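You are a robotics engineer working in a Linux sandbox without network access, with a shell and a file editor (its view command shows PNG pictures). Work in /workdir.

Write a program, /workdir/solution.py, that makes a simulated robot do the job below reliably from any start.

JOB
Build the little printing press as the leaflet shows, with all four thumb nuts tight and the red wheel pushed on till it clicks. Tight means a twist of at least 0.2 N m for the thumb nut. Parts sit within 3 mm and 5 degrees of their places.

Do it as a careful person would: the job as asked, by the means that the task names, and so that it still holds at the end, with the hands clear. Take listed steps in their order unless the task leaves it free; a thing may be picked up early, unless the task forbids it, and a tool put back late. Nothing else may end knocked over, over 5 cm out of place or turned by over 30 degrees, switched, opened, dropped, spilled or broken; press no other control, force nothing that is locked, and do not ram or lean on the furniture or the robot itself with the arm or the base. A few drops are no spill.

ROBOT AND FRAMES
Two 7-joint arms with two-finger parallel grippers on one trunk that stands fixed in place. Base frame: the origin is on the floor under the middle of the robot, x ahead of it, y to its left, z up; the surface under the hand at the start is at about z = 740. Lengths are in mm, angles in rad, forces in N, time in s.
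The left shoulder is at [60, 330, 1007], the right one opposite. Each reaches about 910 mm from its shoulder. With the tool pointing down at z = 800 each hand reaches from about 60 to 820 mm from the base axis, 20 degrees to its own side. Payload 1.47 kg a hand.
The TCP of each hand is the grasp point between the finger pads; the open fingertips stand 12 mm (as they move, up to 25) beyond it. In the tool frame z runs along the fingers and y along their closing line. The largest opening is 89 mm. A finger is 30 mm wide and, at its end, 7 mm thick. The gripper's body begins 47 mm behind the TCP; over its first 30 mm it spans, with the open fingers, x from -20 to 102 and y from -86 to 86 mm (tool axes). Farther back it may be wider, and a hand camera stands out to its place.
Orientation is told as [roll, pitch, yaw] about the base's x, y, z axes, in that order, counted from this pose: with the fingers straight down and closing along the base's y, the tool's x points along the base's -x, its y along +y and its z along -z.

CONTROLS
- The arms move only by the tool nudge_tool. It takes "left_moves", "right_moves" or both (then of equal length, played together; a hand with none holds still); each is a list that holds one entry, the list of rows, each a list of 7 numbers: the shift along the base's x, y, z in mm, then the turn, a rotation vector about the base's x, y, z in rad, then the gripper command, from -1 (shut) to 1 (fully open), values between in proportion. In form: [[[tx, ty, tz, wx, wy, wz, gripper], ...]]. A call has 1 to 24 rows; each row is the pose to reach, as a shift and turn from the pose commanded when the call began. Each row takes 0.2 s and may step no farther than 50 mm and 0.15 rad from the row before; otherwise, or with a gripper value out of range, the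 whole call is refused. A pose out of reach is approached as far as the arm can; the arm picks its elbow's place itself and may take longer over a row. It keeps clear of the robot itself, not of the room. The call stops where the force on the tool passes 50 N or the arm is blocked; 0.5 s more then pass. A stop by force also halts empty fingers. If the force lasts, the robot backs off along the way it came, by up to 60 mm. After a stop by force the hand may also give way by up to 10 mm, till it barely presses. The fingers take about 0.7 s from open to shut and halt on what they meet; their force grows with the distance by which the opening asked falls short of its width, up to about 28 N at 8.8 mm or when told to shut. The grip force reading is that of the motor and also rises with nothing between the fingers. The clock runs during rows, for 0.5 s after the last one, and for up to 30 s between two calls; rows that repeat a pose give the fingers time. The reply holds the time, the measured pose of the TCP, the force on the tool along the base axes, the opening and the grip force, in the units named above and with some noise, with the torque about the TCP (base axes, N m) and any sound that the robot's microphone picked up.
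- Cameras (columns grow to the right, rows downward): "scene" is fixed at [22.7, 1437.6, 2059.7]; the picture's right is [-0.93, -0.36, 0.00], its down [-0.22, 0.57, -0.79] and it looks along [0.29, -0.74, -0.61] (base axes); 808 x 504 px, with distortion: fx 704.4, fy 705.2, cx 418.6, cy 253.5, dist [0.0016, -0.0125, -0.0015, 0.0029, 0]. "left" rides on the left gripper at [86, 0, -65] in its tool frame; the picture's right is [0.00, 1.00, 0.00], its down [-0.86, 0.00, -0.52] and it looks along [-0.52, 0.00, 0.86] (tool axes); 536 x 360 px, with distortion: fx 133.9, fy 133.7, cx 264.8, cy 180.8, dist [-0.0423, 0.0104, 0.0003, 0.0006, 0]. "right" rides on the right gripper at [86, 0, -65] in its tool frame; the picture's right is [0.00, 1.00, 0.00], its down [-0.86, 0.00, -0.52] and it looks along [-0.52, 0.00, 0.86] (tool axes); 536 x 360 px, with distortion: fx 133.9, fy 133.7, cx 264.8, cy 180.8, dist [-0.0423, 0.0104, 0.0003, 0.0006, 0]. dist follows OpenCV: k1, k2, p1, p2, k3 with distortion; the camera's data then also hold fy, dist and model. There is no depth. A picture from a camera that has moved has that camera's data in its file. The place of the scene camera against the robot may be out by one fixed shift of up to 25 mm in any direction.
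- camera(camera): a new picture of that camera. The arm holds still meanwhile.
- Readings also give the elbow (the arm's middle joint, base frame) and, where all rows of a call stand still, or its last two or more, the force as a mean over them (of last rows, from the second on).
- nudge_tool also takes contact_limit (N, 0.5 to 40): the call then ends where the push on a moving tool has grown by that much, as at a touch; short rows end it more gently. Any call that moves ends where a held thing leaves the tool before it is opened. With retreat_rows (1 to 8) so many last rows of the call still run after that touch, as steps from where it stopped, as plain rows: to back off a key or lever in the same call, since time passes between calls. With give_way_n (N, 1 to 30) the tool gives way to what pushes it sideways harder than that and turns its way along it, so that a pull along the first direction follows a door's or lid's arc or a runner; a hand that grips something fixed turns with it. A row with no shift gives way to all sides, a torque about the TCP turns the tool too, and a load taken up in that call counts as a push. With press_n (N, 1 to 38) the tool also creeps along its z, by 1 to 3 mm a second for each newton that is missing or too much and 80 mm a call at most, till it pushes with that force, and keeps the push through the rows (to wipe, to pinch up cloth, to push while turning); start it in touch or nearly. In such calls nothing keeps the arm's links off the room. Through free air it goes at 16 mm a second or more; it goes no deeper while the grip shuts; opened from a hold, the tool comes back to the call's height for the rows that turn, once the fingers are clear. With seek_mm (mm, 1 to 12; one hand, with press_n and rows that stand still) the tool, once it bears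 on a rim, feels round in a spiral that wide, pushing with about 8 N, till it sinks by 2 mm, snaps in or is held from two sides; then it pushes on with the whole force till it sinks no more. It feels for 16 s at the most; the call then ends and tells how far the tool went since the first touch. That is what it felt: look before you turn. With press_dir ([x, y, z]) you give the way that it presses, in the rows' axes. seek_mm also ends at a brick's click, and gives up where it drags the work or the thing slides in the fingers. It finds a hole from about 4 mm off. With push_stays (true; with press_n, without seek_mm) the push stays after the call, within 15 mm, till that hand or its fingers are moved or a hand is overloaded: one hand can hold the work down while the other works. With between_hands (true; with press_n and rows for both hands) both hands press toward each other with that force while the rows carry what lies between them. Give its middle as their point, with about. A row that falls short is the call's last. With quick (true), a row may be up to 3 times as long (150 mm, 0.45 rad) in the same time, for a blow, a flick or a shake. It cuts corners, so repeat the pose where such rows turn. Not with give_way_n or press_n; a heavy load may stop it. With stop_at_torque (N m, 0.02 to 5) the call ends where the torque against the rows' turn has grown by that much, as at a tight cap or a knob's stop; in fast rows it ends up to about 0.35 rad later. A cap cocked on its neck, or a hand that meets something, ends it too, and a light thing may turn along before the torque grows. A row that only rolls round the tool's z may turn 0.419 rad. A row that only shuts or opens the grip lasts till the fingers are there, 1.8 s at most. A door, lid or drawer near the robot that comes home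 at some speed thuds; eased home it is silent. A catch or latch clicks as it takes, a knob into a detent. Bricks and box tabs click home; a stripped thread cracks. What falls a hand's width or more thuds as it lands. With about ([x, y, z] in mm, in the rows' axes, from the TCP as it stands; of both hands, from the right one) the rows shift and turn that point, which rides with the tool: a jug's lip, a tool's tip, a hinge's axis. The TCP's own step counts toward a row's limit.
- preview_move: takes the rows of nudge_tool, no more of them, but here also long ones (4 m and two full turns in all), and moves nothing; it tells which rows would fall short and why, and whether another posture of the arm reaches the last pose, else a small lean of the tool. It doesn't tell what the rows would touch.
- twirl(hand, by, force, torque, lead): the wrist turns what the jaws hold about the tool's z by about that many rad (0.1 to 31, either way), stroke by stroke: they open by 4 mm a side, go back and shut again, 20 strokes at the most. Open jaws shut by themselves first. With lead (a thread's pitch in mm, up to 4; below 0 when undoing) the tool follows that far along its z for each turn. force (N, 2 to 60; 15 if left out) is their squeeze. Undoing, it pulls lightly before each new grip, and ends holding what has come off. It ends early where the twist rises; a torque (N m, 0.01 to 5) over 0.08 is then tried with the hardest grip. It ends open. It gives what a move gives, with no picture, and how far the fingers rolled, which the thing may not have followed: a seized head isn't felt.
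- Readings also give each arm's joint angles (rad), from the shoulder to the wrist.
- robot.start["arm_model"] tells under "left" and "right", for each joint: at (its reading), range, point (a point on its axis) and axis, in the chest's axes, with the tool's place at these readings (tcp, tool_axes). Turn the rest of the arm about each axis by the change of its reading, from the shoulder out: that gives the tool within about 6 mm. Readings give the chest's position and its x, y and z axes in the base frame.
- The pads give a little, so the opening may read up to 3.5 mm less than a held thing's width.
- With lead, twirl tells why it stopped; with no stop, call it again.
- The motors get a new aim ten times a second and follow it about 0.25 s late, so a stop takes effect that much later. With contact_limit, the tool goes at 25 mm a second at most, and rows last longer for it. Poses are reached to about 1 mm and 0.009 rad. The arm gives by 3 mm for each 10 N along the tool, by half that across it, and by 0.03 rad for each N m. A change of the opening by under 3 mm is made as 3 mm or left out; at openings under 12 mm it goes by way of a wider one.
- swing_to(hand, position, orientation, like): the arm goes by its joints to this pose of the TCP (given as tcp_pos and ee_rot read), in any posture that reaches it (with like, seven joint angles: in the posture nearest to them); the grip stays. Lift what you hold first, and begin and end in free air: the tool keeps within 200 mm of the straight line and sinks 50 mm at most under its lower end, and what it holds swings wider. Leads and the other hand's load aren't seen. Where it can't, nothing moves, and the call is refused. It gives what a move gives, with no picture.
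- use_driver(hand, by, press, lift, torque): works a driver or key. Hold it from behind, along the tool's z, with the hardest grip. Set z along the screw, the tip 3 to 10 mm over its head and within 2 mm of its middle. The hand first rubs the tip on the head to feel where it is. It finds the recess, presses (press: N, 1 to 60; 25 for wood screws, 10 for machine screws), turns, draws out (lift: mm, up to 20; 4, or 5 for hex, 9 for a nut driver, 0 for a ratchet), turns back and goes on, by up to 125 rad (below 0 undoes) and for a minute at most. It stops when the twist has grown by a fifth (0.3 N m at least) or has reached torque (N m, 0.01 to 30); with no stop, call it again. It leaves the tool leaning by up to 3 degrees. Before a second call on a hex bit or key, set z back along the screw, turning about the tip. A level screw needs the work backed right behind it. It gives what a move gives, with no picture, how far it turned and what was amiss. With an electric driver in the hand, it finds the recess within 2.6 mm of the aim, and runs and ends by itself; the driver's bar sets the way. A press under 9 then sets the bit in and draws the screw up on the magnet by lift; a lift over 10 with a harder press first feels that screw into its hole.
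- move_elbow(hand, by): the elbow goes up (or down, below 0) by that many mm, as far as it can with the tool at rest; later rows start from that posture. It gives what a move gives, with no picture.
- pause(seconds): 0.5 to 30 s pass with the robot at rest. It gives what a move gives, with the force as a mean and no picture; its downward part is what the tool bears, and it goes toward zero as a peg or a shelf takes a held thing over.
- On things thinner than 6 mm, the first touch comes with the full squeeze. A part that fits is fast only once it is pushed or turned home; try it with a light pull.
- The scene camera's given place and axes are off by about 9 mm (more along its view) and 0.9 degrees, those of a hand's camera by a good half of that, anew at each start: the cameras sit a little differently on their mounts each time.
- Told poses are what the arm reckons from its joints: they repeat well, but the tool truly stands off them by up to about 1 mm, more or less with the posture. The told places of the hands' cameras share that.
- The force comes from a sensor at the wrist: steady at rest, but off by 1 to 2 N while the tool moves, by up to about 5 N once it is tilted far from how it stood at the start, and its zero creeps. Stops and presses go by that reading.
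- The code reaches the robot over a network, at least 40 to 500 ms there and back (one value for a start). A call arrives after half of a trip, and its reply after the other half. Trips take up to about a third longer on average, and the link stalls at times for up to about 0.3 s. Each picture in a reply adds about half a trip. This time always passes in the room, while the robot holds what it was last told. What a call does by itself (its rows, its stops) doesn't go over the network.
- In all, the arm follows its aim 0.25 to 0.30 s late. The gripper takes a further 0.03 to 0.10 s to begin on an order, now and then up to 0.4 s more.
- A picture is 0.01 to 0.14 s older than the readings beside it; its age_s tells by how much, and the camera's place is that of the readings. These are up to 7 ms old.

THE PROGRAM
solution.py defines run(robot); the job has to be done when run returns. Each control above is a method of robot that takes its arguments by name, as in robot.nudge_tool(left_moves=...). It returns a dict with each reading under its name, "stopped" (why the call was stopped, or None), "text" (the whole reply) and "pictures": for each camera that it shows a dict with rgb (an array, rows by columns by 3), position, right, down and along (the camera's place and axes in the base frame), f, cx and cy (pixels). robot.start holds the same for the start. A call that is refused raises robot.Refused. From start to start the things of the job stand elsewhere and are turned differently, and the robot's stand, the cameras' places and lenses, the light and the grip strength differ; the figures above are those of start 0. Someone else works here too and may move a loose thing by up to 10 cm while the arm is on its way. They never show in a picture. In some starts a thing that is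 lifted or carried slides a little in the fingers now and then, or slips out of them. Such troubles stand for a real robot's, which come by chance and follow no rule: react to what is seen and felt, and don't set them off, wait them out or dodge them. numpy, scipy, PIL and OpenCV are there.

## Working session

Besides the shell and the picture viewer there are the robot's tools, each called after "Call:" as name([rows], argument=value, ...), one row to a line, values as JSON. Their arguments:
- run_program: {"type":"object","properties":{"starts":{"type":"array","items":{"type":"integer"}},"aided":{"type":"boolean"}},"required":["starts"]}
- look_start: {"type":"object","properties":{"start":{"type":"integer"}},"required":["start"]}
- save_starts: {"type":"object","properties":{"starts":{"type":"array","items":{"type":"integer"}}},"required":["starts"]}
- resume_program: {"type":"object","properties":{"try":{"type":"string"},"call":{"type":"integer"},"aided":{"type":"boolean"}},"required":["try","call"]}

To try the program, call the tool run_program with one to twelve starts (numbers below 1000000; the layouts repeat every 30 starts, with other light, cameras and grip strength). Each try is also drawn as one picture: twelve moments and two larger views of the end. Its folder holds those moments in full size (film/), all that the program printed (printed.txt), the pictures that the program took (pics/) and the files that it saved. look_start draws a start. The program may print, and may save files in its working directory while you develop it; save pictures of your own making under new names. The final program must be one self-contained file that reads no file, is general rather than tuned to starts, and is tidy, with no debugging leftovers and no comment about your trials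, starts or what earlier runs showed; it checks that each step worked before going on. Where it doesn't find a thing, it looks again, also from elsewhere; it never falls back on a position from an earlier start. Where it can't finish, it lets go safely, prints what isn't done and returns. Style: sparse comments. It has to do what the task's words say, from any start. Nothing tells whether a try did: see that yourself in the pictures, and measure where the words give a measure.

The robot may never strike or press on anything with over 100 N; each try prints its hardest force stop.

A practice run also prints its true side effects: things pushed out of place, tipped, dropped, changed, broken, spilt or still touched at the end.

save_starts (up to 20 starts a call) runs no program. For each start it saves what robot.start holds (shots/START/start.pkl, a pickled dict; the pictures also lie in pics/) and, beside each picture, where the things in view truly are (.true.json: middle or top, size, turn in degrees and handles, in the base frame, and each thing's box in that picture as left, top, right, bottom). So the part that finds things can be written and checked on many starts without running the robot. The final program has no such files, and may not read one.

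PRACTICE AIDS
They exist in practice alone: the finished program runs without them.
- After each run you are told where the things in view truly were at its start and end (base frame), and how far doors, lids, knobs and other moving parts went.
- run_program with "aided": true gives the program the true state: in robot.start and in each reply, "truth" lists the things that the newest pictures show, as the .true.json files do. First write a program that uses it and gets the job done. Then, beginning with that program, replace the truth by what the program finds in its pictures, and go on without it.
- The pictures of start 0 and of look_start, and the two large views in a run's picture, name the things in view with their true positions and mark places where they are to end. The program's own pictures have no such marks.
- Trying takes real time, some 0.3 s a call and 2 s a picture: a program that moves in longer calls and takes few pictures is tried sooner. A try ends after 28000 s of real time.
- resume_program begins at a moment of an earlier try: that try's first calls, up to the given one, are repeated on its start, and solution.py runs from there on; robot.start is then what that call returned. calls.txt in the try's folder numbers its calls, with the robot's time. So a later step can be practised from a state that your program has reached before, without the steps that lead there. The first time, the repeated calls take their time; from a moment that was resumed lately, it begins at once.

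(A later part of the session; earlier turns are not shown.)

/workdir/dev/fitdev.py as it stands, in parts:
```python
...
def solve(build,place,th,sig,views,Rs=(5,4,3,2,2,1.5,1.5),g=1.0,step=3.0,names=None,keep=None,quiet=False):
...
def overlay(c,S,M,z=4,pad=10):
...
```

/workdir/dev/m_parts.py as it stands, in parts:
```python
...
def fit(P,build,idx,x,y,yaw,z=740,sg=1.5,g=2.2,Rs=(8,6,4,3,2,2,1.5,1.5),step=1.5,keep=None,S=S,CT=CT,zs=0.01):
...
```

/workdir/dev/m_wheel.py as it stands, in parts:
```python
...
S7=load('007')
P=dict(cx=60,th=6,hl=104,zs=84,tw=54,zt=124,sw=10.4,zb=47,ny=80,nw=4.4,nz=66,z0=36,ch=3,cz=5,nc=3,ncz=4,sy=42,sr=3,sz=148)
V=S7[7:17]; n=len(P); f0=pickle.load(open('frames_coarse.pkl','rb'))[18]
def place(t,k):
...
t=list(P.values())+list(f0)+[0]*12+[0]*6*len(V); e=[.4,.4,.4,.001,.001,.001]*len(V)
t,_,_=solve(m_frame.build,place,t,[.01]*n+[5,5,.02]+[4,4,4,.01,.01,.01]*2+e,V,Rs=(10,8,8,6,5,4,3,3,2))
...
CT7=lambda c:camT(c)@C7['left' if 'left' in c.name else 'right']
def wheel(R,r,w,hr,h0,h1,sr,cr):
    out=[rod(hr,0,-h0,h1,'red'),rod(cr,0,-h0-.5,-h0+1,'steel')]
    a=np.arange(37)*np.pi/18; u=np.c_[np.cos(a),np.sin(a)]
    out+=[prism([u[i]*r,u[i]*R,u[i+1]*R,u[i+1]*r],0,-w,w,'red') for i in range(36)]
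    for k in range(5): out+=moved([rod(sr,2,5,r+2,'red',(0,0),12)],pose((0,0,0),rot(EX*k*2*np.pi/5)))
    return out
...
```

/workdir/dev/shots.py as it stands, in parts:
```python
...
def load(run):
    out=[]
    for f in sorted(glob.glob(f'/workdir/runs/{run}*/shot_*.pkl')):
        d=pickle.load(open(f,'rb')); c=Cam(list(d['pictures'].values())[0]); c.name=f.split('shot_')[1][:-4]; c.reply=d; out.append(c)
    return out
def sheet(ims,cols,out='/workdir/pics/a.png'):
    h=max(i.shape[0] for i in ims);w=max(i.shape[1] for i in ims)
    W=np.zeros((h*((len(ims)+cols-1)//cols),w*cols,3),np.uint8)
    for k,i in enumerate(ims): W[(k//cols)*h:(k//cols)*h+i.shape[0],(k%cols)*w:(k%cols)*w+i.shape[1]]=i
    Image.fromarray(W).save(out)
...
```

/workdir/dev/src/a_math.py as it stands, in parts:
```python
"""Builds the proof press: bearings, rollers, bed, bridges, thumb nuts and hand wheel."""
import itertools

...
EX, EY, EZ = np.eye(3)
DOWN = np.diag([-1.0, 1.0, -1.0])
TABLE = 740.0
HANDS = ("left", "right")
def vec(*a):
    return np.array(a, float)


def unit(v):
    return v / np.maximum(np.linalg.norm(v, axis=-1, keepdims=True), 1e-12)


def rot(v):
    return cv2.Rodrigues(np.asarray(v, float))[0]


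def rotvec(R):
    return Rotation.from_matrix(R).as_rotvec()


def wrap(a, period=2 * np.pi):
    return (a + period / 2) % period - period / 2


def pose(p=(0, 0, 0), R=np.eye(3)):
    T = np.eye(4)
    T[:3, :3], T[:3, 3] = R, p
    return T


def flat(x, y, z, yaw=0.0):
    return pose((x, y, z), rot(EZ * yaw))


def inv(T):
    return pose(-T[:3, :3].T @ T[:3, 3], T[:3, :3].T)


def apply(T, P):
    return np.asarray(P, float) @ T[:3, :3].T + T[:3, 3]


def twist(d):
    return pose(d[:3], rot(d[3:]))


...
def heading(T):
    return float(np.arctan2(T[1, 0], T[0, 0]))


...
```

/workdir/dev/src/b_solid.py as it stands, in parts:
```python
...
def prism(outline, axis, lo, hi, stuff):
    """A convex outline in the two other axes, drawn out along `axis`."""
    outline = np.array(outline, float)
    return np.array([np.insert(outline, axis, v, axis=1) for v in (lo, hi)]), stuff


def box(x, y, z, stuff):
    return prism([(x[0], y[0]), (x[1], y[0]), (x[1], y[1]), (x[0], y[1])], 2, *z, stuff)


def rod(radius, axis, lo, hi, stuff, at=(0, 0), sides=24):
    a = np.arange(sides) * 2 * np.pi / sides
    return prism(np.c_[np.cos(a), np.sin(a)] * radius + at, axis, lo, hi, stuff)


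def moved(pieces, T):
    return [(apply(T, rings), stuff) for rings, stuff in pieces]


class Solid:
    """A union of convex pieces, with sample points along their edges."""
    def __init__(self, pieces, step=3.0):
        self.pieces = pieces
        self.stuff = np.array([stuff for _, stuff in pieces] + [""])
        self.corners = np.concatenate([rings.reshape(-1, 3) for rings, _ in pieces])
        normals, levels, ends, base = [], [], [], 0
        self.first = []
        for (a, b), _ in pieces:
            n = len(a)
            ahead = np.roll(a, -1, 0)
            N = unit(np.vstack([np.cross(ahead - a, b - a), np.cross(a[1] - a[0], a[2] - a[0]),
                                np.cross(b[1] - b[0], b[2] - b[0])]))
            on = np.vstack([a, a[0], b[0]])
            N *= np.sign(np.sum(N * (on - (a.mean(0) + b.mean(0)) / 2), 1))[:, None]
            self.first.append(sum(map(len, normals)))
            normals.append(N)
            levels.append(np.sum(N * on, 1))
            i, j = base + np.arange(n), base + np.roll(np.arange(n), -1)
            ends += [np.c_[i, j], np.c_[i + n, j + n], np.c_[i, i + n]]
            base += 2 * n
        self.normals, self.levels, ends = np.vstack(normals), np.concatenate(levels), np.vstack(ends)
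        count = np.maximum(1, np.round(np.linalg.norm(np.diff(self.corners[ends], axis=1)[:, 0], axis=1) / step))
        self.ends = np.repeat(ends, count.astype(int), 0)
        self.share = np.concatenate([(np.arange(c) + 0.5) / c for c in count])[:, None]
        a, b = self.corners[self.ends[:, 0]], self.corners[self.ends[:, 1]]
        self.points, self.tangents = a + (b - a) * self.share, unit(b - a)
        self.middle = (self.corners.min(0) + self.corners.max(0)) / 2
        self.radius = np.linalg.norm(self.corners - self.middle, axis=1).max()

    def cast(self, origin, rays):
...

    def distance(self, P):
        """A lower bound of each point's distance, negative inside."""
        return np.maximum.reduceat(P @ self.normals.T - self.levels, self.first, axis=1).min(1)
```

View /workdir/pics/a.png

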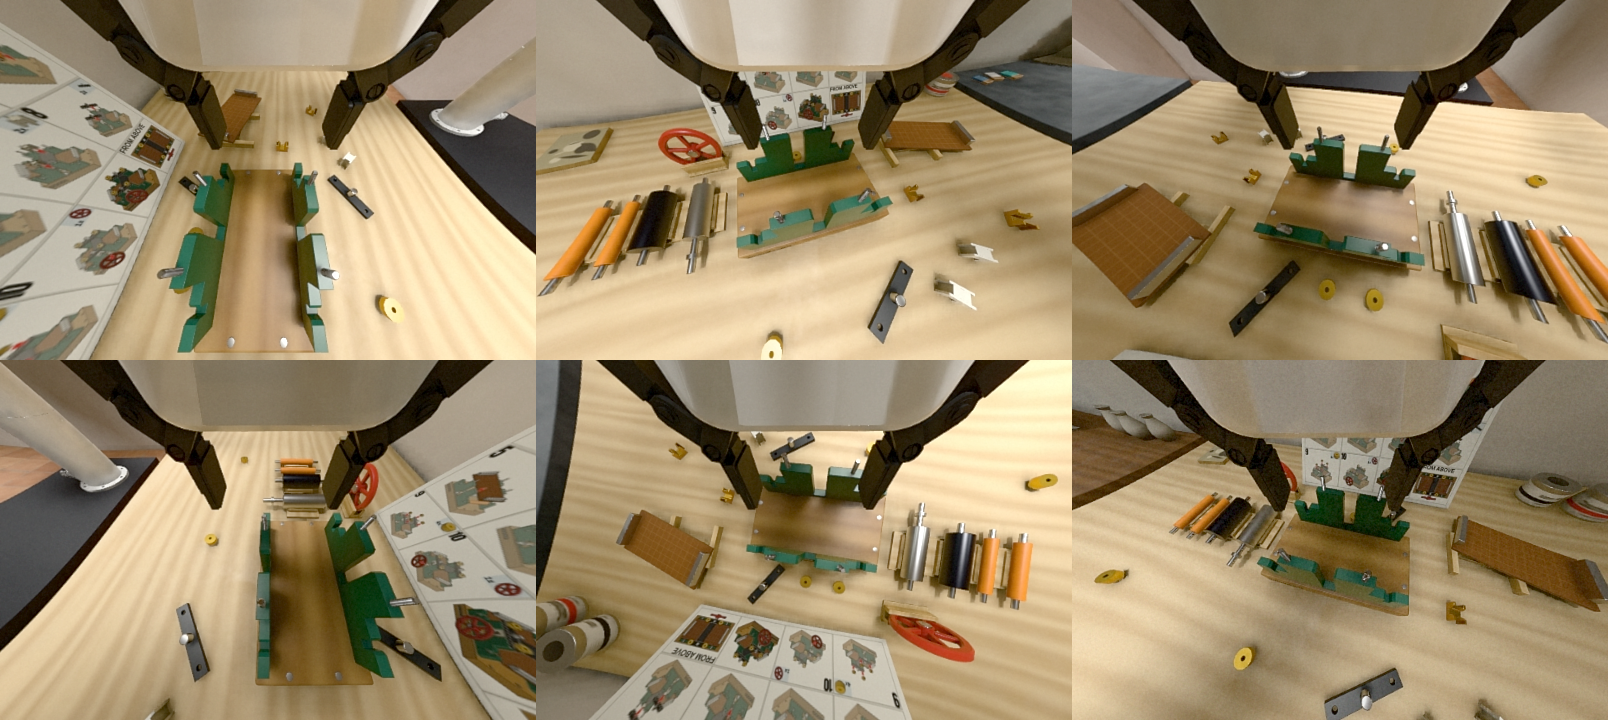

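```bash
cd /workdir/dev && cat > t1.py <<'EOF'
src=open('m_wheel.py').read().split("ims=fit(dict(R=52.5")[0]
exec(src)
print(np.round(t[n+3:n+15],4)); print(np.round(t[n+15:].reshape(-1,6)*[1,1,1,1e3,1e3,1e3],2))
ims=[]
for i in range(17,23):
    c=S7[i]; W=wheel(52.3,42,6,11,11,11,4.5,8)
    pl=lambda t,k: inv(CT7(c))@pose((804,208,798))@twist(t)
    tt,_,So=solve(lambda t:W,pl,np.zeros(6),[4,4,4,.03,.03,.03],[c],Rs=(8,8,6,5,4,3,3,2,2),names=list('xyzabc'),quiet=False)
    ims.append(overlay(c,So,pl(tt,0),500))
sheet(ims,3)
EOF
python t1.py | cut -c1-200
```

```text
[ 6.496042e+02 -1.002792e+02 -7.900000e-03  2.447000e+00 -4.064200e+00
 -1.485500e+00 -1.160000e-02 -5.100000e-03  1.300000e-03 -2.669200e+00
 -2.254100e+00  1.141000e-01  6.600000e-03 -4.700000e-03  2.100000e-03]
n 6086 mad 0.4120361964611717
n 6089 mad 0.31895002573711095
cx=60.36±0.18, th=6.11±0.03, hl=104.53±0.32, zs=84.00±0.40, tw=54.22±0.18, zt=124.33±0.37, sw=10.32±0.07, zb=47.37±0.49, ny=80.49±0.26, nw=4.42±0.09, nz=65.92±0.54, z0=35.89±0.47, ch=3.01±0.14, cz=5.1
[-1.3842e+00  1.5354e+00 -4.5628e+00  4.0000e-03  9.1000e-03  3.0000e-04
 -1.8723e+00  1.7375e+00 -6.1713e+00 -1.6000e-03  2.0000e-04  2.7000e-03]
[[-1.24 -1.67 -0.18  1.39 -0.41 -0.6 ]
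 [ 2.57  1.33  1.41 -2.22  1.84  1.31]
 [ 0.59 -0.23  0.83  0.99  0.55  0.68]
 [-2.27 -0.62 -1.52  1.57 -2.18 -0.71]
 [ 0.33  1.2  -0.58 -1.69  0.3  -0.68]
 [-5.16 -0.28 -0.29  1.36 -4.4  -0.28]
 [ 2.71  0.53  0.93 -0.9   2.79  1.3 ]
 [-0.05  0.26  0.8  -0.27 -0.07  0.44]
 [ 2.16 -2.54 -1.33  1.97  1.17 -0.96]
 [ 0.32  2.04 -0.17 -2.18  0.51 -0.47]]
n 111 mad 0.3511543935541838
x=-3.55±0.31, y=-3.60±0.47, z=-8.86±1.50, a=0.00±0.02, b=-0.00±0.01, c=0.00±0.00
n 197 mad 0.6618923090597296
x=-3.97±0.24, y=-2.99±0.19, z=-8.55±0.68, a=-0.01±0.02, b=0.02±0.01, c=0.01±0.00
n 188 mad 0.37370083410606086
x=-0.38±0.16, y=7.25±0.27, z=-8.71±0.55, a=-0.03±0.02, b=0.01±0.00, c=-0.01±0.00
n 203 mad 0.9306024951402246
x=-4.58±0.17, y=-2.43±0.22, z=6.27±0.49, a=0.02±0.01, b=-0.07±0.00, c=0.01±0.00
n 314 mad 0.7037618186584476
x=8.23±0.30, y=4.25±0.11, z=-2.24±0.24, a=-0.01±0.00, b=-0.02±0.01, c=0.00±0.01
n 351 mad 0.634640843673818
x=6.24±0.24, y=4.47±0.09, z=-1.24±0.16, a=-0.01±0.00, b=-0.00±0.01, c=-0.03±0.00
```

View /workdir/pics/a.png

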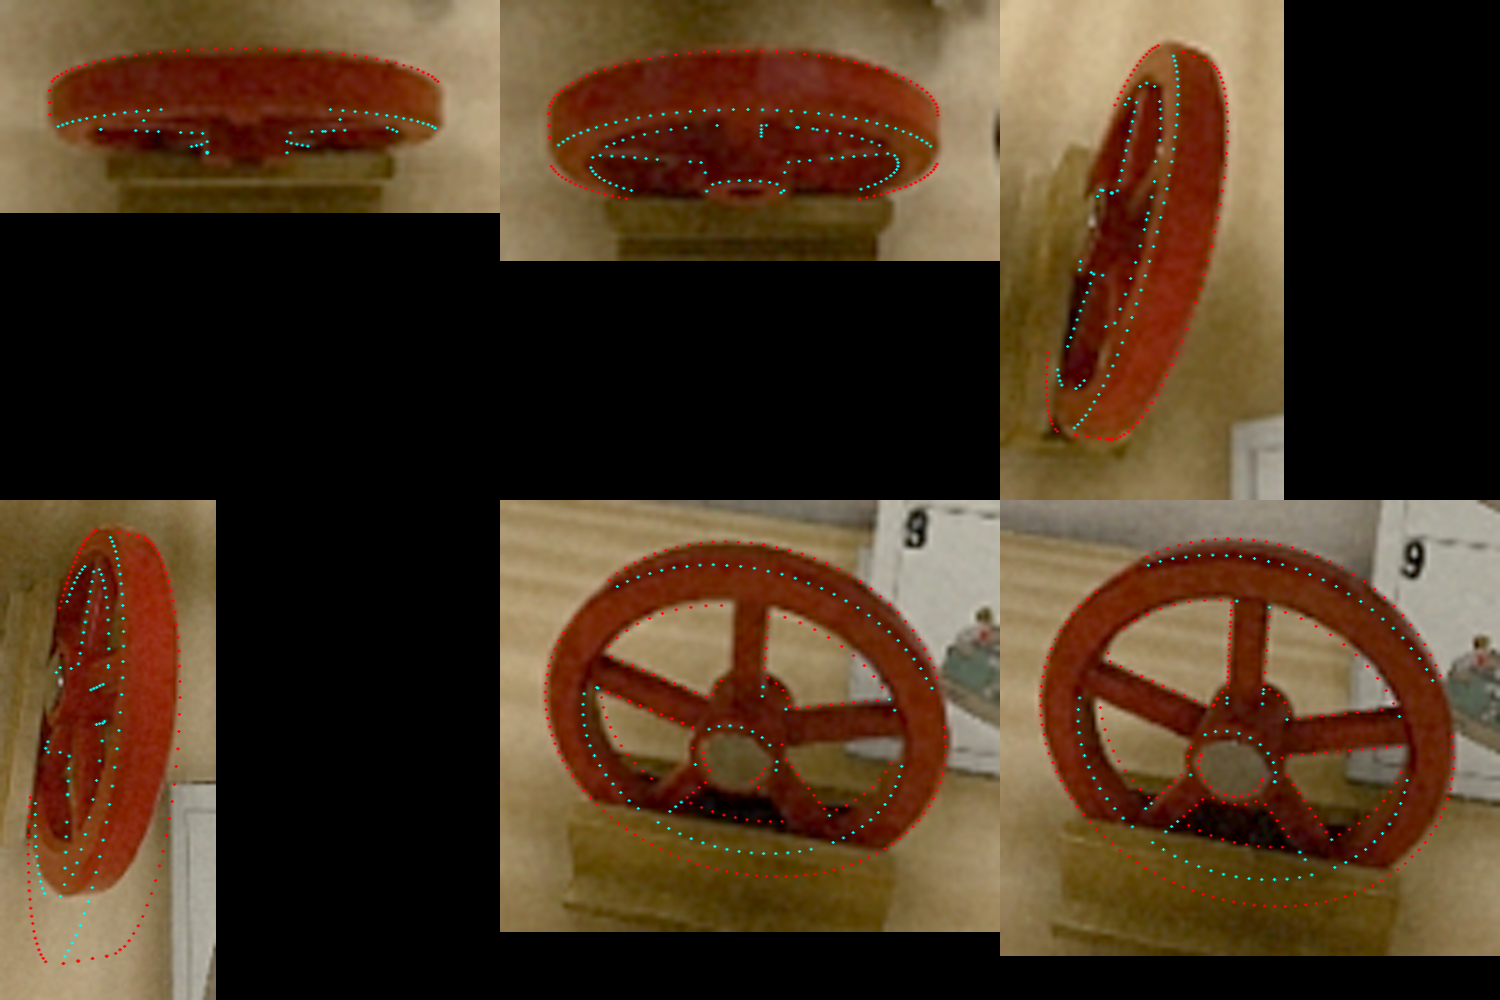

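```bash
cd /workdir/dev && python - <<'EOF'
import pickle,numpy as np
for s in (0,18):
    st=pickle.load(open(f'/workdir/shots/{s}/start.pkl','rb'))
    print(list(st))
    m=st['arm_model']['right']
    for k,v in m.items(): print(k,np.array(v).tolist() if not isinstance(v,str) else v)
    print(st['chest position'],st['right_elbow'])
for s in range(30):
    st=pickle.load(open(f'/workdir/shots/{s}/start.pkl','rb'))
    print(s,st['chest position'],st['arm_model']['right']['point'][1],st['left_tcp_pos'],st['right_tcp_pos'],st['left_ee_rot'][2],st['right_ee_rot'][2]) if s%4==0 else 0
EOF
head -30 ../runs/007_start18/calls.txt | cut -c1-200
```

```text
['stopped', 'text', 'time_s', 'left_tcp_pos', 'left_ee_rot', 'left_force', 'left_ft_torque', 'left_finger_gap', 'left_gripper_force', 'left_joint angles', 'left_elbow', 'right_tcp_pos', 'right_ee_rot', 'right_force', 'right_ft_torque', 'right_finger_gap', 'right_gripper_force', 'right_joint angles', 'right_elbow', 'chest position', 'chest axes', 'pictures', 'arm_model']
at [1.3823, -0.59376, -0.80582, 2.13716, -0.41905, 1.45176, -2.41938]
range [[-3.05433, 3.05433], [-2.02458, 2.05949], [-3.05433, 3.05433], [-0.05236, 3.15905], [-3.05433, 3.05433], [-1.65806, 3.10669], [-3.05433, 3.05433]]
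point [[60.0, -330.0, 0.0], [60.0, -330.0, 0.0], [29.3, -491.0, 242.8], [72.1, -468.5, 263.2], [354.4, -261.7, 293.2], [354.4, -261.7, 293.2], [411.5, -211.4, 196.2]]
axis [[0.0, 0.0, 1.0], [-0.9823, 0.1873, 0.0], [-0.1048, -0.5496, 0.8288], [-0.5683, 0.717, 0.4036], [0.7449, 0.6567, -0.1178], [-0.6614, 0.7501, -0.0006], [0.0011, 0.0002, -1.0]]
slides [False, False, False, False, False, False, False]
tcp [411.6, -211.4, 46.4]
tool_axes [[-1.0, -0.0004, -0.0011], [-0.0004, 1.0, 0.0002], [0.0011, 0.0002, -1.0]]
[0.1, 0.1, 1006.9] [72.1, -468.1, 1269.8]
['stopped', 'text', 'time_s', 'left_tcp_pos', 'left_ee_rot', 'left_force', 'left_ft_torque', 'left_finger_gap', 'left_gripper_force', 'left_joint angles', 'left_elbow', 'right_tcp_pos', 'right_ee_rot', 'right_force', 'right_ft_torque', 'right_finger_gap', 'right_gripper_force', 'right_joint angles', 'right_elbow', 'chest position', 'chest axes', 'head pan, tilt', 'pictures', 'arm_model']
at [1.01421, -0.39183, -0.34156, 1.96158, -0.12793, 1.55317, -2.44556]
range [[-3.05433, 3.05433], [-2.02458, 2.05949], [-3.05433, 3.05433], [-0.05236, 3.15905], [-3.05433, 3.05433], [-1.65806, 3.10669], [-3.05433, 3.05433]]
point [[60.0, -330.0, 0.0], [60.0, -330.0, 0.0], [0.9, -425.0, 270.8], [40.0, -395.5, 289.7], [309.6, -181.7, 359.9], [309.6, -181.7, 359.9], [367.6, -132.9, 262.8]]
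axis [[0.0, 0.0, 1.0], [-0.8491, 0.5282, 0.0], [-0.2018, -0.3243, 0.9242], [-0.6365, 0.7606, 0.128], [0.7652, 0.6436, -0.0194], [-0.6437, 0.7653, 0.0004], [-0.0015, -0.0008, -1.0]]
slides [False, False, False, False, False, False, False]
tcp [367.3, -133.0, 113.0]
tool_axes [[-1.0, -0.0033, 0.0015], [-0.0033, 1.0, -0.0008], [-0.0015, -0.0008, -1.0]]
[0.1, 0.2, 1006.9] [40.0, -395.0, 1296.8]
0 [0.1, 0.1, 1006.9] [60.0, -330.0, 0.0] [366.3, 138.8, 1108.1] [411.7, -211.1, 1053.3] 0.002 0.0
4 [0.2, -0.1, 1006.9] [60.0, -330.0, 0.0] [480.3, 351.6, 1057.0] [372.1, -121.8, 1072.4] 0.002 0.002
8 [0.1, -0.1, 1007.0] [60.0, -330.0, 0.0] [354.5, 164.7, 1107.1] [365.5, -141.2, 1092.7] -0.002 -0.002
12 [0.1, -0.1, 1006.8] [60.0, -330.0, 0.0] [368.9, 131.7, 1115.5] [367.4, -134.6, 1136.0] 0.002 0.002
16 [-0.1, -0.0, 1006.9] [60.0, -330.0, 0.0] [423.5, 325.9, 1048.8] [383.5, -80.5, 1121.2] 0.002 -0.002
20 [-0.0, 0.1, 1007.1] [60.0, -330.0, 0.0] [429.5, 172.9, 1059.9] [431.2, -168.7, 1051.4] 0.002 0.003
24 [0.1, -0.1, 1007.1] [60.0, -330.0, 0.0] [378.4, 100.2, 1118.7] [367.1, -135.9, 1124.2] 0.0 0.001
28 [-0.0, 0.0, 1007.0] [60.0, -330.0, 0.0] [371.5, 123.6, 1106.7] [360.3, -289.7, 1096.0] 0.002 0.002
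1 2.0 s nudge_tool
2 5.0 s nudge_tool
3 5.1 s camera
4 7.2 s nudge_tool
5 7.2 s camera
6 9.8 s nudge_tool
7 9.9 s camera
8 12.8 s nudge_tool
9 12.8 s camera
10 13.7 s nudge_tool
11 13.8 s camera
12 16.2 s nudge_tool
13 17.1 s nudge_tool
14 17.1 s camera
15 17.3 s camera
16 20.0 s nudge_tool
17 22.2 s nudge_tool
18 23.8 s nudge_tool
19 24.7 s nudge_tool
20 25.6 s nudge_tool
21 26.5 s nudge_tool
22 27.3 s nudge_tool
23 28.2 s nudge_tool
24 29.0 s nudge_tool
25 30.1 s nudge_tool
26 30.9 s nudge_tool
27 31.8 s nudge_tool
28 32.6 s nudge_tool
29 33.4 s nudge_tool
30 34.2 s nudge_tool
```

```bash
cd /workdir/dev/src && python - <<'EOF'
s=open('b_solid.py').read()
s=s.replace('''        self.middle = (self.corners.min(0) + self.corners.max(0)) / 2
        self.radius = np.linalg.norm(self.corners - self.middle, axis=1).max()
''','''        self.probes = np.vstack([self.corners, self.points])
        self.low, self.high = self.corners.min(0), self.corners.max(0)
        self.middle = (self.low + self.high) / 2
        self.radius = np.linalg.norm(self.corners - self.middle, axis=1).max()
''')
s=s.replace('''    def distance(self, P):
        """A lower bound of each point's distance, negative inside."""
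        return np.maximum.reduceat(P @ self.normals.T - self.levels, self.first, axis=1).min(1)
''','''    def distance(self, P, cap):
        """A lower bound of the nearest point's distance, negative inside."""
        P = P[np.all((P > self.low - cap) & (P < self.high + cap), 1)]
        return np.maximum.reduceat(P @ self.normals.T - self.levels, self.first, axis=1).min(initial=cap)


def clearance(movers, obstacles, cap):
    """The least distance, up to `cap`, between two lists of (solid, pose)."""
    least = cap
    for A, TA in movers:
        lowest = apply(TA, A.corners)[:, 2].min()
        least = min(least, lowest - TABLE)
        for B, TB in obstacles:
            if np.linalg.norm(apply(TA, A.middle) - apply(TB, B.middle)) < A.radius + B.radius + cap \\
                    and lowest < apply(TB, B.corners)[:, 2].max() + cap:
                M = inv(TB) @ TA
                least = min(least, B.distance(apply(M, A.probes), cap), A.distance(apply(inv(M), B.probes), cap))
    return least
''')
open('b_solid.py','w').write(s)
EOF
cat > c_parts.py <<'EOF'


# ---------------------------------------------------------------- the gripper and the kit

def fingertip(gap):
    return np.sqrt(55 ** 2 - (gap / 2 - 9) ** 2) - 29.9


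@functools.lru_cache(None)
def gripper(gap):
    g, t = gap / 2, fingertip(gap)
    pieces = [prism([(-20, -47), (30, -47), (38, -90), (38, -170), (-38, -170), (-38, -100)], 1, -50, 50, "hand"),
              box((-55, -30), (-18, 18), (-113, -77), "hand"),
              rod(48, 2, -280, -165, "hand", sides=8)]
    for s in (-1, 1):
        finger = [(g, t), (g + 7, t), (g + 32, t - 58), (g + 32, t - 66), (g + 20, t - 66), (g, t - 42)]
        links = [(g + 5, t - 44), (g + 30, t - 54), (g + 42, t - 70), (g + 42, t - 80), (45, -100), (14, -76)]
        pieces += [prism(np.array(finger) * (s, 1), 0, -15, 15, "hand"),
                   prism(np.array(links) * (s, 1), 0, -17, 17, "hand")]
    camera = [box((76, 110), (-16, 16), (-98, -55), "hand"),
              prism([(30, -110), (80, -78), (92, -95), (30, -130)], 1, -14, 14, "hand")]
    return Solid(pieces + camera, 6.0), Solid(pieces[:1] + pieces[3:], 50.0)


def frame_pieces():
    half = [[(10.4, 46), (54, 46), (54, 124), (13.4, 124), (10.4, 119)],
            [(53, 46), (75.6, 46), (75.6, 80), (72.6, 84), (53, 84)],
            [(74, 46), (86, 46), (86, 66), (74, 66)],
            [(84.4, 46), (104, 46), (104, 84), (87.4, 84), (84.4, 80)]]
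    pieces = [box((-75, 75), (-118, 118), (0, 36), "wood")]
    for x in (-60, 60):
        pieces.append(box((x - 6, x + 6), (-104, 104), (36, 47), "green"))
        for s in (-1, 1):
            pieces += [prism(np.array(o) * (s, 1), 0, x - 6, x + 6, "green") for o in half]
            pieces.append(rod(3, 2, 123, 148, "steel", (x, s * 42), 12))
    return pieces


def bearing_pieces(floor, leg, stuff):
    """An H in plan; `leg` is the outline of one side of its U, without the flanges' outer edge."""
    pieces = [box((-9.3, 9.3), (-5.1, 5.1), floor, stuff)]
    top = max(z for _, z in leg)
    for s in (-1, 1):
        pieces.append(prism(np.array(leg + [(9.8, top), (9.8, 0)]) * (s, 1), 0, -6.5, 6.5, stuff))
        for x in ((-9.3, -6.5), (6.5, 9.3)):
            pieces.append(prism(np.array(leg + [(15, top), (15, 0)]) * (s, 1), 0, *x, stuff))
    return pieces


def roller_pieces(radius, stuff, shaft=(-71, 71), thick=4):
    return [rod(radius, 0, -52, 52, stuff, sides=32), rod(thick, 0, *shaft, "steel", sides=12)]


def wheel_pieces():
    a = np.arange(31) * np.pi / 15
    u = np.c_[np.cos(a), np.sin(a)]
    pieces = [rod(11.5, 0, -11, 11, "red"), rod(8, 0, -11.3, -10, "steel", sides=16)]
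    pieces += [prism([p * 43, p * 52.5, q * 52.5, q * 43], 0, -6, 6, "red") for p, q in zip(u, u[1:])]
    for k in range(5):
        pieces += moved([rod(4.3, 2, 8, 45, "red", sides=8)], pose(R=rot(EX * k * 0.4 * np.pi)))
    return pieces


FRAME = Solid(frame_pieces())
EOF
sed -i 's/^import itertools/import functools\nimport itertools/' a_math.py
cat > d_arm.py <<'EOF'


# ---------------------------------------------------------------- arms

class Trouble(Exception):
    """A step did not go as planned."""


def stance(T):
    """A tool pose as position, lean (a level rotation vector) and yaw."""
    axis = np.cross(-EZ, T[:3, 2])
    lean = unit(axis) * np.arctan2(np.linalg.norm(axis), -T[2, 2])
    return np.r_[T[:3, 3], lean[:2], heading(rot(-lean) @ T[:3, :3] @ DOWN)]


def tool_pose(s):
    return pose(s[:3], rot((s[3], s[4], 0)) @ rot(EZ * s[5]) @ DOWN)


def spread(way, pace):
    """Poses along straight legs between stances, each leg eased in and out."""
    poses = []
    for a, b in zip(way, way[1:]):
        d = b - a
        size = max(np.linalg.norm(d[:3]) / 48, (np.linalg.norm(d[3:5]) + abs(d[5])) / 0.145) / pace
        if size > 1e-3:
            steps = np.ones(int(size) + 2 if size > 0.3 else 1)
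            steps[[0, -1]] = 0.5
            poses += [tool_pose(a + d * s) for s in np.cumsum(steps) / steps.sum()]
    return poses


class Arm:
    def __init__(self, rig, hand):
        self.rig, self.hand = rig, hand
        model, chest = rig.reading["arm_model"][hand], vec(*rig.reading["chest position"])
        self.zero, self.limits = np.array(model["at"]), np.array(model["range"])
        self.pivots, self.axes = np.array(model["point"]) + chest, unit(np.array(model["axis"]))
        self.tool = pose(np.array(model["tcp"]) + chest, np.array(model["tool_axes"]).T)
        self.shoulder = self.pivots[0]
        self.side = np.sign(self.shoulder[1])
        self.asked = OPEN

    def get(self, name):
        return np.array(self.rig.reading[f"{self.hand}_{name}"], float)

    @property
    def T(self):
        return pose(self.get("tcp_pos"), Rotation.from_euler("xyz", self.get("ee_rot")).as_matrix() @ DOWN)

    @property
    def q(self):
        return self.get("joint angles")

    @property
    def gap(self):
        return float(np.clip(self.get("finger_gap"), 0, OPEN))

    def chain(self, q):
        R, t, axes, pivots = np.eye(3), np.zeros(3), [], []
        for axis, pivot, angle in zip(self.axes, self.pivots, q - self.zero):
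            axes.append(R @ axis)
            pivots.append(R @ pivot + t)
            turn = rot(axis * angle)
            t, R = t + R @ (pivot - turn @ pivot), R @ turn
        return pose(t, R) @ self.tool, np.array(axes), np.array(pivots)

    def stretch(self, T):
        """How far the wrist would be from the shoulder."""
        back = T[..., :3, 3] - 246.8 * T[..., :3, 2] - self.shoulder
        along = np.sum(back * T[..., :3, 2], -1)
        return np.hypot(along, np.sqrt(np.maximum(np.sum(back ** 2, -1) - along ** 2, 0)) - 76)

    def follow(self, q, poses, obstacles=()):
        """The joint angles after these poses, or None if the arm can't follow them."""
        scale = vec(1e-3, 1e-3, 1e-3, 0.3, 0.3, 0.3)
        for T in poses:
            for _ in range(8):
                now, axes, pivots = self.chain(q)
                error = np.r_[T[:3, 3] - now[:3, 3], cv2.Rodrigues(T[:3, :3] @ now[:3, :3].T)[0][:, 0]] * scale
                if np.abs(error).max() < 5e-4:
                    break
                J = np.vstack([np.cross(axes, now[:3, 3] - pivots).T, axes.T]) * scale[:, None]
                q = q + J.T @ np.linalg.solve(J @ J.T + 1e-5 * np.eye(6), error)
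            else:
                return None
            if np.any(q < self.limits[:, 0] + 0.07) or np.any(q > self.limits[:, 1] - 0.07) \
                    or not 250 < np.linalg.norm(pivots[4] - self.shoulder) < REACH + 2:
                return None
            if pivots[4, 2] < TABLE + 300:
                forearm = pivots[4] - np.arange(0, 300, 30)[:, None] * axes[4]
                if forearm[:, 2].min() < TABLE + 80 or \
                        any(B.distance(apply(inv(TB), forearm), 80) < 70 for B, TB in obstacles):
                    return None
        return q

    def raised(self, s, height):
        s = np.r_[s[:2], max(height, s[2]), s[3:]]
        for _ in range(40):
            if self.stretch(tool_pose(s)) <= REACH:
                break
            s[:2] -= 5 * unit(s[:2] - self.shoulder[:2])
        return s

    def route(self, here, q, goal, body, obstacles):
        """Poses that take `body` (solids riding on the tool) clear of everything to `goal`, and the joints there."""
        def room(T):
            return clearance([(S, T @ M) for S, M in body], obstacles, 14)

        a, b = stance(here), stance(goal)
        turn = wrap(b[5] - a[5])
        ends = [(here[:3, 3], room(here) - 1.5), (goal[:3, 3], room(goal) - 1.5)]
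        for b[5] in (a[5] + turn, a[5] + turn - np.copysign(2 * np.pi, turn)):
            for rise in (None, 0, 30, 60, 100, 150, 210):
                height = max(a[2], b[2]) + (rise or 0)
                way = [a, b] if rise is None else [a, self.raised(a, height), self.raised(b, height), b]
                if all(room(T) >= min([12] + [r + 0.2 * max(0, np.linalg.norm(T[:2, 3] - p[:2]) - 8) for p, r in ends])
                       for T in spread(way, 0.35)):
                    poses = spread(way, 0.7 if len(body) > 1 else 1.0)
                    after = self.follow(q, poses, obstacles)
                    if after is not None:
                        return poses, after
                    if rise:
                        break
        return None

    def send(self, poses, gaps=None, origin=None, **mode):
        """Runs rows through these poses; False if they were cut short."""
        origin = self.T if origin is None else origin
        gaps = np.broadcast_to(self.asked if gaps is None else gaps, len(poses))
        done = 0
        while done < len(poses):
            rows = []
            for T, gap in zip(poses[done:done + 24], gaps[done:]):
                turn = rotvec(T[:3, :3] @ origin[:3, :3].T)
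                if np.linalg.norm(turn) > 2.6:
                    break
                rows.append(np.r_[T[:3, 3] - origin[:3, 3], turn, np.clip(2 * gap / OPEN - 1, -1, 1)].tolist())
            done += len(rows)
            origin, self.asked = poses[done - 1], float(gaps[done - 1])
            reply = self.rig.call("nudge_tool", **{f"{self.hand}_moves": [rows]}, **mode)
            if reply["stopped"] or "out of reach" in reply["text"]:
                return False
        return True

    def line(self, goal, pace=0.6, **mode):
        a, b = stance(self.T), stance(goal)
        b[5] = a[5] + wrap(b[5] - a[5])
        return self.send(spread([a, b], pace) + [goal], **mode)

    def jaws(self, gap):
        self.send([self.T], gap)
EOF
sed -i 's/^HANDS = .*/&\nOPEN = 88.8\nREACH = 643.0/' a_math.py
cat > ../build.py <<'EOF'
import sys,glob
parts=[f for f in sorted(glob.glob('/workdir/dev/src/*.py'))]
extra=sys.argv[1:]
txt=''.join(open(f).read() for f in parts)+''.join('\n\n'+open('/workdir/dev/'+f).read() for f in extra)
open('/workdir/solution.py','w').write(txt)
compile(txt,'solution.py','exec'); print(len(txt.splitlines()),'lines')
EOF
cat > ../x_survey.py <<'EOF'
import pickle
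class Rig:
    def __init__(s,robot):
        s.robot=robot; s.reading=dict(robot.start); s.arms={h:Arm(s,h) for h in HANDS}; s.n=0
    def call(s,name,**k):
        r=getattr(s.robot,name)(**k); s.reading.update(r)
        if r['stopped'] or 'out of reach' in r['text']: print('STOP',r['text'][-300:])
        return r
    def shot(s,h,tag):
        r=s.call('camera',camera=h); d=dict(s.reading); d['pictures']=r['pictures']
        pickle.dump(d,open(f'shot_{s.n:03d}_{h}_{tag}.pkl','wb')); s.n+=1
FR=__FR__
def run(robot):
    rig=Rig(robot)
    key=tuple(robot.start['left_tcp_pos'])
    f=FR[min(FR,key=lambda k:np.linalg.norm(np.array(k)-key))]
    F=flat(f[0],f[1],TABLE,f[2]); obs=[(FRAME,F)]
    for h in HANDS:
        d=dict(rig.reading); d['pictures']={h:robot.start['pictures'][h]}
        pickle.dump(d,open(f'shot_{rig.n:03d}_{h}_start.pkl','wb')); rig.n+=1
    def go(a,s,tag=None,holds=2):
        s=a.raised(np.array(s,float),0); G=tool_pose(s)
        r=a.route(a.T,a.q,G,[(gripper(88)[0],np.eye(4))],obs)
        if r is None: print('no route',a.hand,s.round(2)); return
        a.send(r[0]+[G]*holds); e0=np.r_[a.T[:3,3]-G[:3,3],1e3*rotvec(a.T[:3,:3]@G[:3,:3].T)]
        if tag: rig.shot(a.hand,tag)
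        if VERB:
            rig.call('pause',seconds=0.5); e1=np.r_[a.T[:3,3]-G[:3,3],1e3*rotvec(a.T[:3,:3]@G[:3,:3].T)]
            print(a.hand,tag,s.round(1),len(r[0]),'e0',e0.round(1),'e1',e1.round(1),'dq',(a.q-r[1]).round(2))
    VERB=f[3]<2
    park=lambda a:[330,a.side*480,1050,0,0,a.side*0.5]
    L,R=rig.arms['left'],rig.arms['right']
    go(L,park(L))
    for a in (R,L):
        s=a.side; x,y=f[:2]
        go(a,[540,y+s*330,990,0,0,s*0.6],'side')
        go(a,[x-20,y+s*10,935,0,0,s*0.45 if s*(s*330-y)>100 else s*0.9],'cal')
        go(a,[x-10,y-s*0,935,0,0,s*1.57],'cal')
        go(a,[x+10,y,935,0,-0.35,s*3.14],'cal')
        go(a,[x+20,y+s*250,960,0,-0.45,s*3.14],'back')
        go(a,[470,y+s*200,960,0,0,s*3.14],'near')
        go(a,park(a))
EOF
cd .. && python - <<'EOF'
import pickle
F=pickle.load(open('frames_coarse.pkl','rb'))
FR={tuple(pickle.load(open(f'/workdir/shots/{s}/start.pkl','rb'))['left_tcp_pos']):[round(float(v),3) for v in F[s]]+[s] for s in range(30)}
open('x_survey2.py','w').write(open('x_survey.py').read().replace('__FR__',repr(FR)))
EOF
python build.py x_survey2.py
```

```text
417 lines
```

Call:
run_program(starts=[0,1], aided=true)

```text
start 0: the program ran to its end; ended at 69 s after 41 calls; force stops 0; side effects: none; picture: runs/009_start0/film.png
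truly, at the start (base frame, mm): bronze bearing middle [452.0, -98.0, 750.0], turned 0.0 degrees; white bearing middle [373.0, -361.0, 753.0], turned -21.0 degrees; black bridge middle [473.0, -328.0, 753.0], turned -170.0 degrees; bronze bearing middle [805.0, -234.0, 750.0], turned -43.0 degrees; white bearing middle [567.0, -285.0, 753.0], turned 48.0 degrees; black bridge middle [497.0, -472.0, 753.0], turned -180.0 degrees; drive roller middle [652.0, 123.0, 766.0], turned -74.0 degrees; dark top roller middle [645.0, 199.0, 768.0], turned -74.0 degrees; orange guide roller middle [626.0, 263.0, 757.0], turned -74.0 degrees; orange guide roller middle [613.0, 311.0, 757.0], turned -74.0 degrees; brown press bed middle [711.0, -419.0, 767.0], turned -85.0 degrees; thumb nut middle [485.0, -220.0, 747.0], turned 1.0 degrees; thumb nut middle [533.0, -144.0, 747.0], turned 125.0 degrees; thumb nut middle [781.0, 279.0, 747.0], turned -135.0 degrees; red hand wheel middle [816.0, -12.0, 798.0], turned -76.0 degrees
truly, at the end (base frame, mm): bronze bearing middle [452.0, -98.0, 750.0], turned 0.0 degrees; white bearing middle [373.0, -361.0, 753.0], turned -21.0 degrees; black bridge middle [473.0, -328.0, 753.0], turned -170.0 degrees; bronze bearing middle [805.0, -234.0, 750.0], turned -43.0 degrees; white bearing middle [567.0, -285.0, 753.0], turned 48.0 degrees; black bridge middle [497.0, -472.0, 753.0], turned -180.0 degrees; drive roller middle [652.0, 123.0, 766.0], turned -74.0 degrees; dark top roller middle [645.0, 199.0, 768.0], turned -74.0 degrees; orange guide roller middle [626.0, 263.0, 757.0], turned -74.0 degrees; orange guide roller middle [613.0, 311.0, 757.0], turned -74.0 degrees; brown press bed middle [711.0, -419.0, 767.0], turned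 -85.0 degrees; thumb nut middle [485.0, -220.0, 747.0], turned 1.0 degrees; thumb nut middle [533.0, -144.0, 747.0], turned 125.0 degrees; thumb nut middle [781.0, 279.0, 747.0], turned -135.0 degrees; red hand wheel middle [816.0, -12.0, 798.0], turned -76.0 degrees
1]
right side [ 5.400e+02 -4.277e+02  9.900e+02  0.000e+00  0.000e+00 -6.000e-01] 7 e0 [ 0.2 -0.1  0.1  0.   0.   1. ] e1 [0.1 0.1 0.1 0.  0.  1. ] dq [-0.   -0.03  0.02 -0.   -0.03  0.01  0.02]
right cal [ 6.337e+02 -1.077e+02  9.350e+02  0.000e+00  0.000e+00 -4.000e-01] 9 e0 [-0.2  0.1 -0.5 -3.1 -1.8 -0. ] e1 [-0.3  0.  -0.5 -3.5 -2.7  2. ] dq [-0.01 -0.02  0.03 -0.   -0.03  0.01  0.01]
right cal [643.7 -97.7 935.    0.    0.   -1.6] 9 e0 [-0.4  0.1  0.7  5.  -3.  -3. ] e1 [-0.5  0.   0.7  5.  -3.  -3. ] dq [-0.03 -0.01  0.04  0.01 -0.03  0.    0.02]
no route right [ 6.6372e+02 -9.7710e+01  9.3500e+02  0.0000e+00 -3.5000e-01 -3.1400e+00]
right back [ 6.737e+02 -3.477e+02  9.600e+02  0.000e+00 -4.000e-01 -3.100e+00] 15 e0 [ 0.2 -0.7 -0.4  0.7 -4.   0.2] e1 [ 0.3 -0.8 -0.4  0.7 -4.   0.2] dq [ 0.01  0.   -0.01  0.    0.   -0.01 -0.  ]
right near [ 470.  -297.7  960.     0.     0.    -3.1] 6 e0 [-0.4  0.7  0.2 -0.   5.  -1. ] e1 [-0.3  0.7  0.3 -0.   5.  -1. ] dq [ 0.01 -0.01 -0.   -0.01 -0.01  0.01  0.01]
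right None [ 3.30e+02 -4.80e+02  1.05e+03  0.00e+00  0.00e+00 -5.00e-01] 27 e0 [ 0.5 -0.1 -0.2 -4.4  2.4  1. ] e1 [ 0.5  0.  -0.2 -4.4  2.4  2. ] dq [ 0.02 -0.01 -0.01  0.   -0.02 -0.01  0.02]
left side [5.400e+02 2.323e+02 9.900e+02 0.000e+00 0.000e+00 6.000e-01] 8 e0 [ 0.7 -0.5 -0.4 -3.  -0.9  4. ] e1 [ 0.8 -0.3 -0.2 -2.5 -1.7  4. ] dq [-0.05 -0.    0.05 -0.   -0.   -0.    0.01]
left cal [ 6.216e+02 -7.890e+01  9.350e+02  0.000e+00  0.000e+00  4.000e-01] 8 e0 [-0.8  0.4  0.4  1.7 -3.6 -3. ] e1 [-0.7  0.5  0.5  2.6 -5.4 -3. ] dq [ 0.   -0.01  0.01  0.02 -0.02 -0.01 -0.  ]
left cal [619.5 -80.  935.    0.    0.    1.6] 9 e0 [ 0.3 -0.9  0.1 -4.   2.   1. ] e1 [ 0.3 -1.   0.  -4.   2.  -1. ] dq [-0.02 -0.    0.05 -0.01 -0.04 -0.    0.01]
left cal [ 6.637e+02 -9.770e+01  9.350e+02  0.000e+00 -4.000e-01  3.100e+00] 15 e0 [-0.3  0.6  0.  -2.4  1.  -2.8] e1 [-0.3  0.6  0.1 -0.5  1.  -2.1] dq [ 0.02  0.02 -0.07  0.    0.07  0.02 -0.03]
left back [ 6.737e+02  1.523e+02  9.600e+02  0.000e+00 -4.000e-01  3.100e+00] 7 e0 [-0.2 -0.2 -0.3 -0.7 -2.   3. ] e1 [-0.3 -0.2 -0.4 -0.7 -2.   3. ] dq [-0. -0. -0. -0. -0. -0.  0.]
left near [470.  102.3 960.    0.    0.    3.1] 6 e0 [ 0.2 -0.3  0.   0.   0.   2. ] e1 [ 0.3 -0.3  0.1  0.   0.   2. ] dq [-0.01  0.03 -0.   -0.    0.03  0.01 -0.02]
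left None [3.30e+02 4.80e+02 1.05e+03 0.00e+00 0.00e+00 5.00e-01] 27 e0 [ 0.2  0.4  0.2  0.   0.  -3. ] e1 [ 0.2  0.4  0.2  0.   0.  -3. ] dq [-0.02  0.01  0.01 -0.    0.01  0.01 -0.02]

start 1: the program ran to its end; ended at 72 s after 44 calls; force stops 0; side effects: none; picture: runs/009_start1/film.png
truly, at the start (base frame, mm): bronze bearing middle [447.0, -208.0, 750.0], turned 69.0 degrees; white bearing middle [791.0, -156.0, 753.0], turned -148.0 degrees; black bridge middle [392.0, -324.0, 753.0], turned -103.0 degrees; bronze bearing middle [765.0, -335.0, 750.0], turned 96.0 degrees; white bearing middle [517.0, -457.0, 753.0], turned -74.0 degrees; black bridge middle [436.0, -523.0, 753.0], turned -34.0 degrees; drive roller middle [645.0, 53.0, 766.0], turned -97.0 degrees; dark top roller middle [669.0, 126.0, 768.0], turned -97.0 degrees; orange guide roller middle [677.0, 192.0, 757.0], turned -97.0 degrees; orange guide roller middle [684.0, 242.0, 757.0], turned -97.0 degrees; brown press bed middle [747.0, -503.0, 767.0], turned -82.0 degrees; thumb nut middle [518.0, -133.0, 747.0], turned -49.0 degrees; thumb nut middle [408.0, 107.0, 747.0], turned 10.0 degrees; thumb nut middle [466.0, 255.0, 747.0], turned -16.0 degrees; red hand wheel middle [805.0, 56.0, 798.0], turned -67.0 degrees; roller rest middle [670.0, 141.0, 748.0], turned -97.0 degrees
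truly, at the end (base frame, mm): bronze bearing middle [447.0, -208.0, 750.0], turned 69.0 degrees; white bearing middle [791.0, -156.0, 753.0], turned -148.0 degrees; black bridge middle [392.0, -324.0, 753.0], turned -103.0 degrees; bronze bearing middle [765.0, -335.0, 750.0], turned 96.0 degrees; white bearing middle [517.0, -457.0, 753.0], turned -74.0 degrees; black bridge middle [436.0, -523.0, 753.0], turned -34.0 degrees; drive roller middle [645.0, 53.0, 766.0], turned -97.0 degrees; dark top roller middle [669.0, 126.0, 768.0], turned -97.0 degrees; orange guide roller middle [677.0, 192.0, 757.0], turned -97.0 degrees; orange guide roller middle [684.0, 242.0, 757.0], turned -97.0 degrees; brown press bed middle [747.0, -503.0, 767.0], turned -82.0 degrees; thumb nut middle [518.0, -133.0, 747.0], turned -49.0 degrees; thumb nut middle [408.0, 107.0, 747.0], turned 10.0 degrees; thumb nut middle [466.0, 255.0, 747.0], turned -16.0 degrees; red hand wheel middle [805.0, 56.0, 798.0], turned -67.0 degrees
.2 -3.9  0. ] dq [-0.01 -0.03  0.03  0.   -0.03  0.01  0.02]
right cal [ 6.297e+02 -1.562e+02  9.350e+02  0.000e+00  0.000e+00 -4.000e-01] 9 e0 [-0.3  0.5  0.2 -8.  -0.5 -2. ] e1 [-0.4  0.4  0.5 -8.  -0.5 -2. ] dq [ 0.   -0.01  0.01 -0.01 -0.01  0.01  0.01]
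right cal [ 639.7 -146.2  935.     0.     0.    -1.6] 9 e0 [ 0.3 -0.2 -0.8  5.   0.   3. ] e1 [ 0.3 -0.2 -0.8  5.   0.   3. ] dq [-0.01 -0.01  0.02  0.   -0.01  0.    0.  ]
right cal [ 6.597e+02 -1.462e+02  9.350e+02  0.000e+00 -4.000e-01 -3.100e+00] 15 e0 [ 0.   0.   0.5 -3.2  6.  -3.3] e1 [ 0.   0.   0.4 -3.2  6.  -1.3] dq [-0.14 -0.06  0.18 -0.02 -0.12  0.06  0.07]
right back [ 6.697e+02 -3.962e+02  9.600e+02  0.000e+00 -4.000e-01 -3.100e+00] 7 e0 [ 0.3  0.1  0.8  0.7 -4.  -1.8] e1 [ 0.3  0.2  0.8  0.7 -4.  -1.8] dq [-0.04 -0.02  0.05 -0.   -0.05  0.01  0.03]
right near [ 470.  -346.2  960.     0.     0.    -3.1] 6 e0 [-0.9 -0.1 -0.6  0.   0.   2. ] e1 [-0.7 -0.1 -0.5  1.   0.   2. ] dq [ 0.08 -0.04 -0.06  0.01 -0.05 -0.02  0.04]
right None [ 3.30e+02 -4.80e+02  1.05e+03  0.00e+00  0.00e+00 -5.00e-01] 27 e0 [ 0.2 -0.1  0.5  1.8 -1.   3. ] e1 [ 0.2 -0.1  0.4  1.8 -1.   3. ] dq [ 0.01 -0.02 -0.   -0.   -0.01 -0.01  0.01]
left side [5.400e+02 1.838e+02 9.900e+02 0.000e+00 0.000e+00 6.000e-01] 9 e0 [ 0.   0.1  0.3 -2.5 -1.7  2. ] e1 [ 0.   0.3  0.3 -2.5 -1.7  2. ] dq [-0.03 -0.04  0.05  0.01 -0.04 -0.01  0.03]
left cal [ 5.949e+02 -1.077e+02  9.350e+02  0.000e+00  0.000e+00  4.000e-01] 8 e0 [-0.1  0.1 -0.7 -0.9  1.8  4. ] e1 [ 0.   0.2 -0.4 -0.9  1.8  4. ] dq [-0.01 -0.01  0.04  0.   -0.03 -0.01  0.01]
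left cal [ 593.3 -108.2  935.     0.     0.     1.6] 9 e0 [ 0.2 -0.3 -0.2  5.   4.  -1. ] e1 [ 0.1 -0.4 -0.1  5.   4.  -3. ] dq [-0.01  0.02 -0.01 -0.03  0.01  0.02  0.  ]
left cal [ 6.558e+02 -1.431e+02  9.350e+02  0.000e+00 -4.000e-01  3.100e+00] 15 e0 [-0.1  0.1 -0.2  4.1 -3.   1.6] e1 [-0.1  0.1 -0.1  4.1 -3.  -0.4] dq [ 0.   -0.    0.    0.   -0.01 -0.    0.  ]
left back [ 6.697e+02  1.038e+02  9.600e+02  0.000e+00 -4.000e-01  3.100e+00] 7 e0 [-0.2  0.4  0.3 -5.2  1.   0.9] e1 [-0.2  0.2  0.3 -5.2  1.   0.9] dq [ 0.    0.01 -0.01 -0.    0.02  0.01 -0.01]
left near [470.   53.8 960.    0.    0.    3.1] 6 e0 [ 0.3  0.2 -0.5  4.  -0.   0. ] e1 [ 0.5  0.1 -0.4  4.  -0.   0. ] dq [-0.    0.02 -0.01 -0.    0.02  0.01 -0.01]
left None [3.30e+02 4.80e+02 1.05e+03 0.00e+00 0.00e+00 5.00e-01] 27 e0 [-0.3 -0.3  0.1 -0.6  5.3  1. ] e1 [-0.3 -0.4  0.1 -0.6  5.3  1. ] dq [-0.01  0.01  0.   -0.    0.    0.01 -0.01]
```

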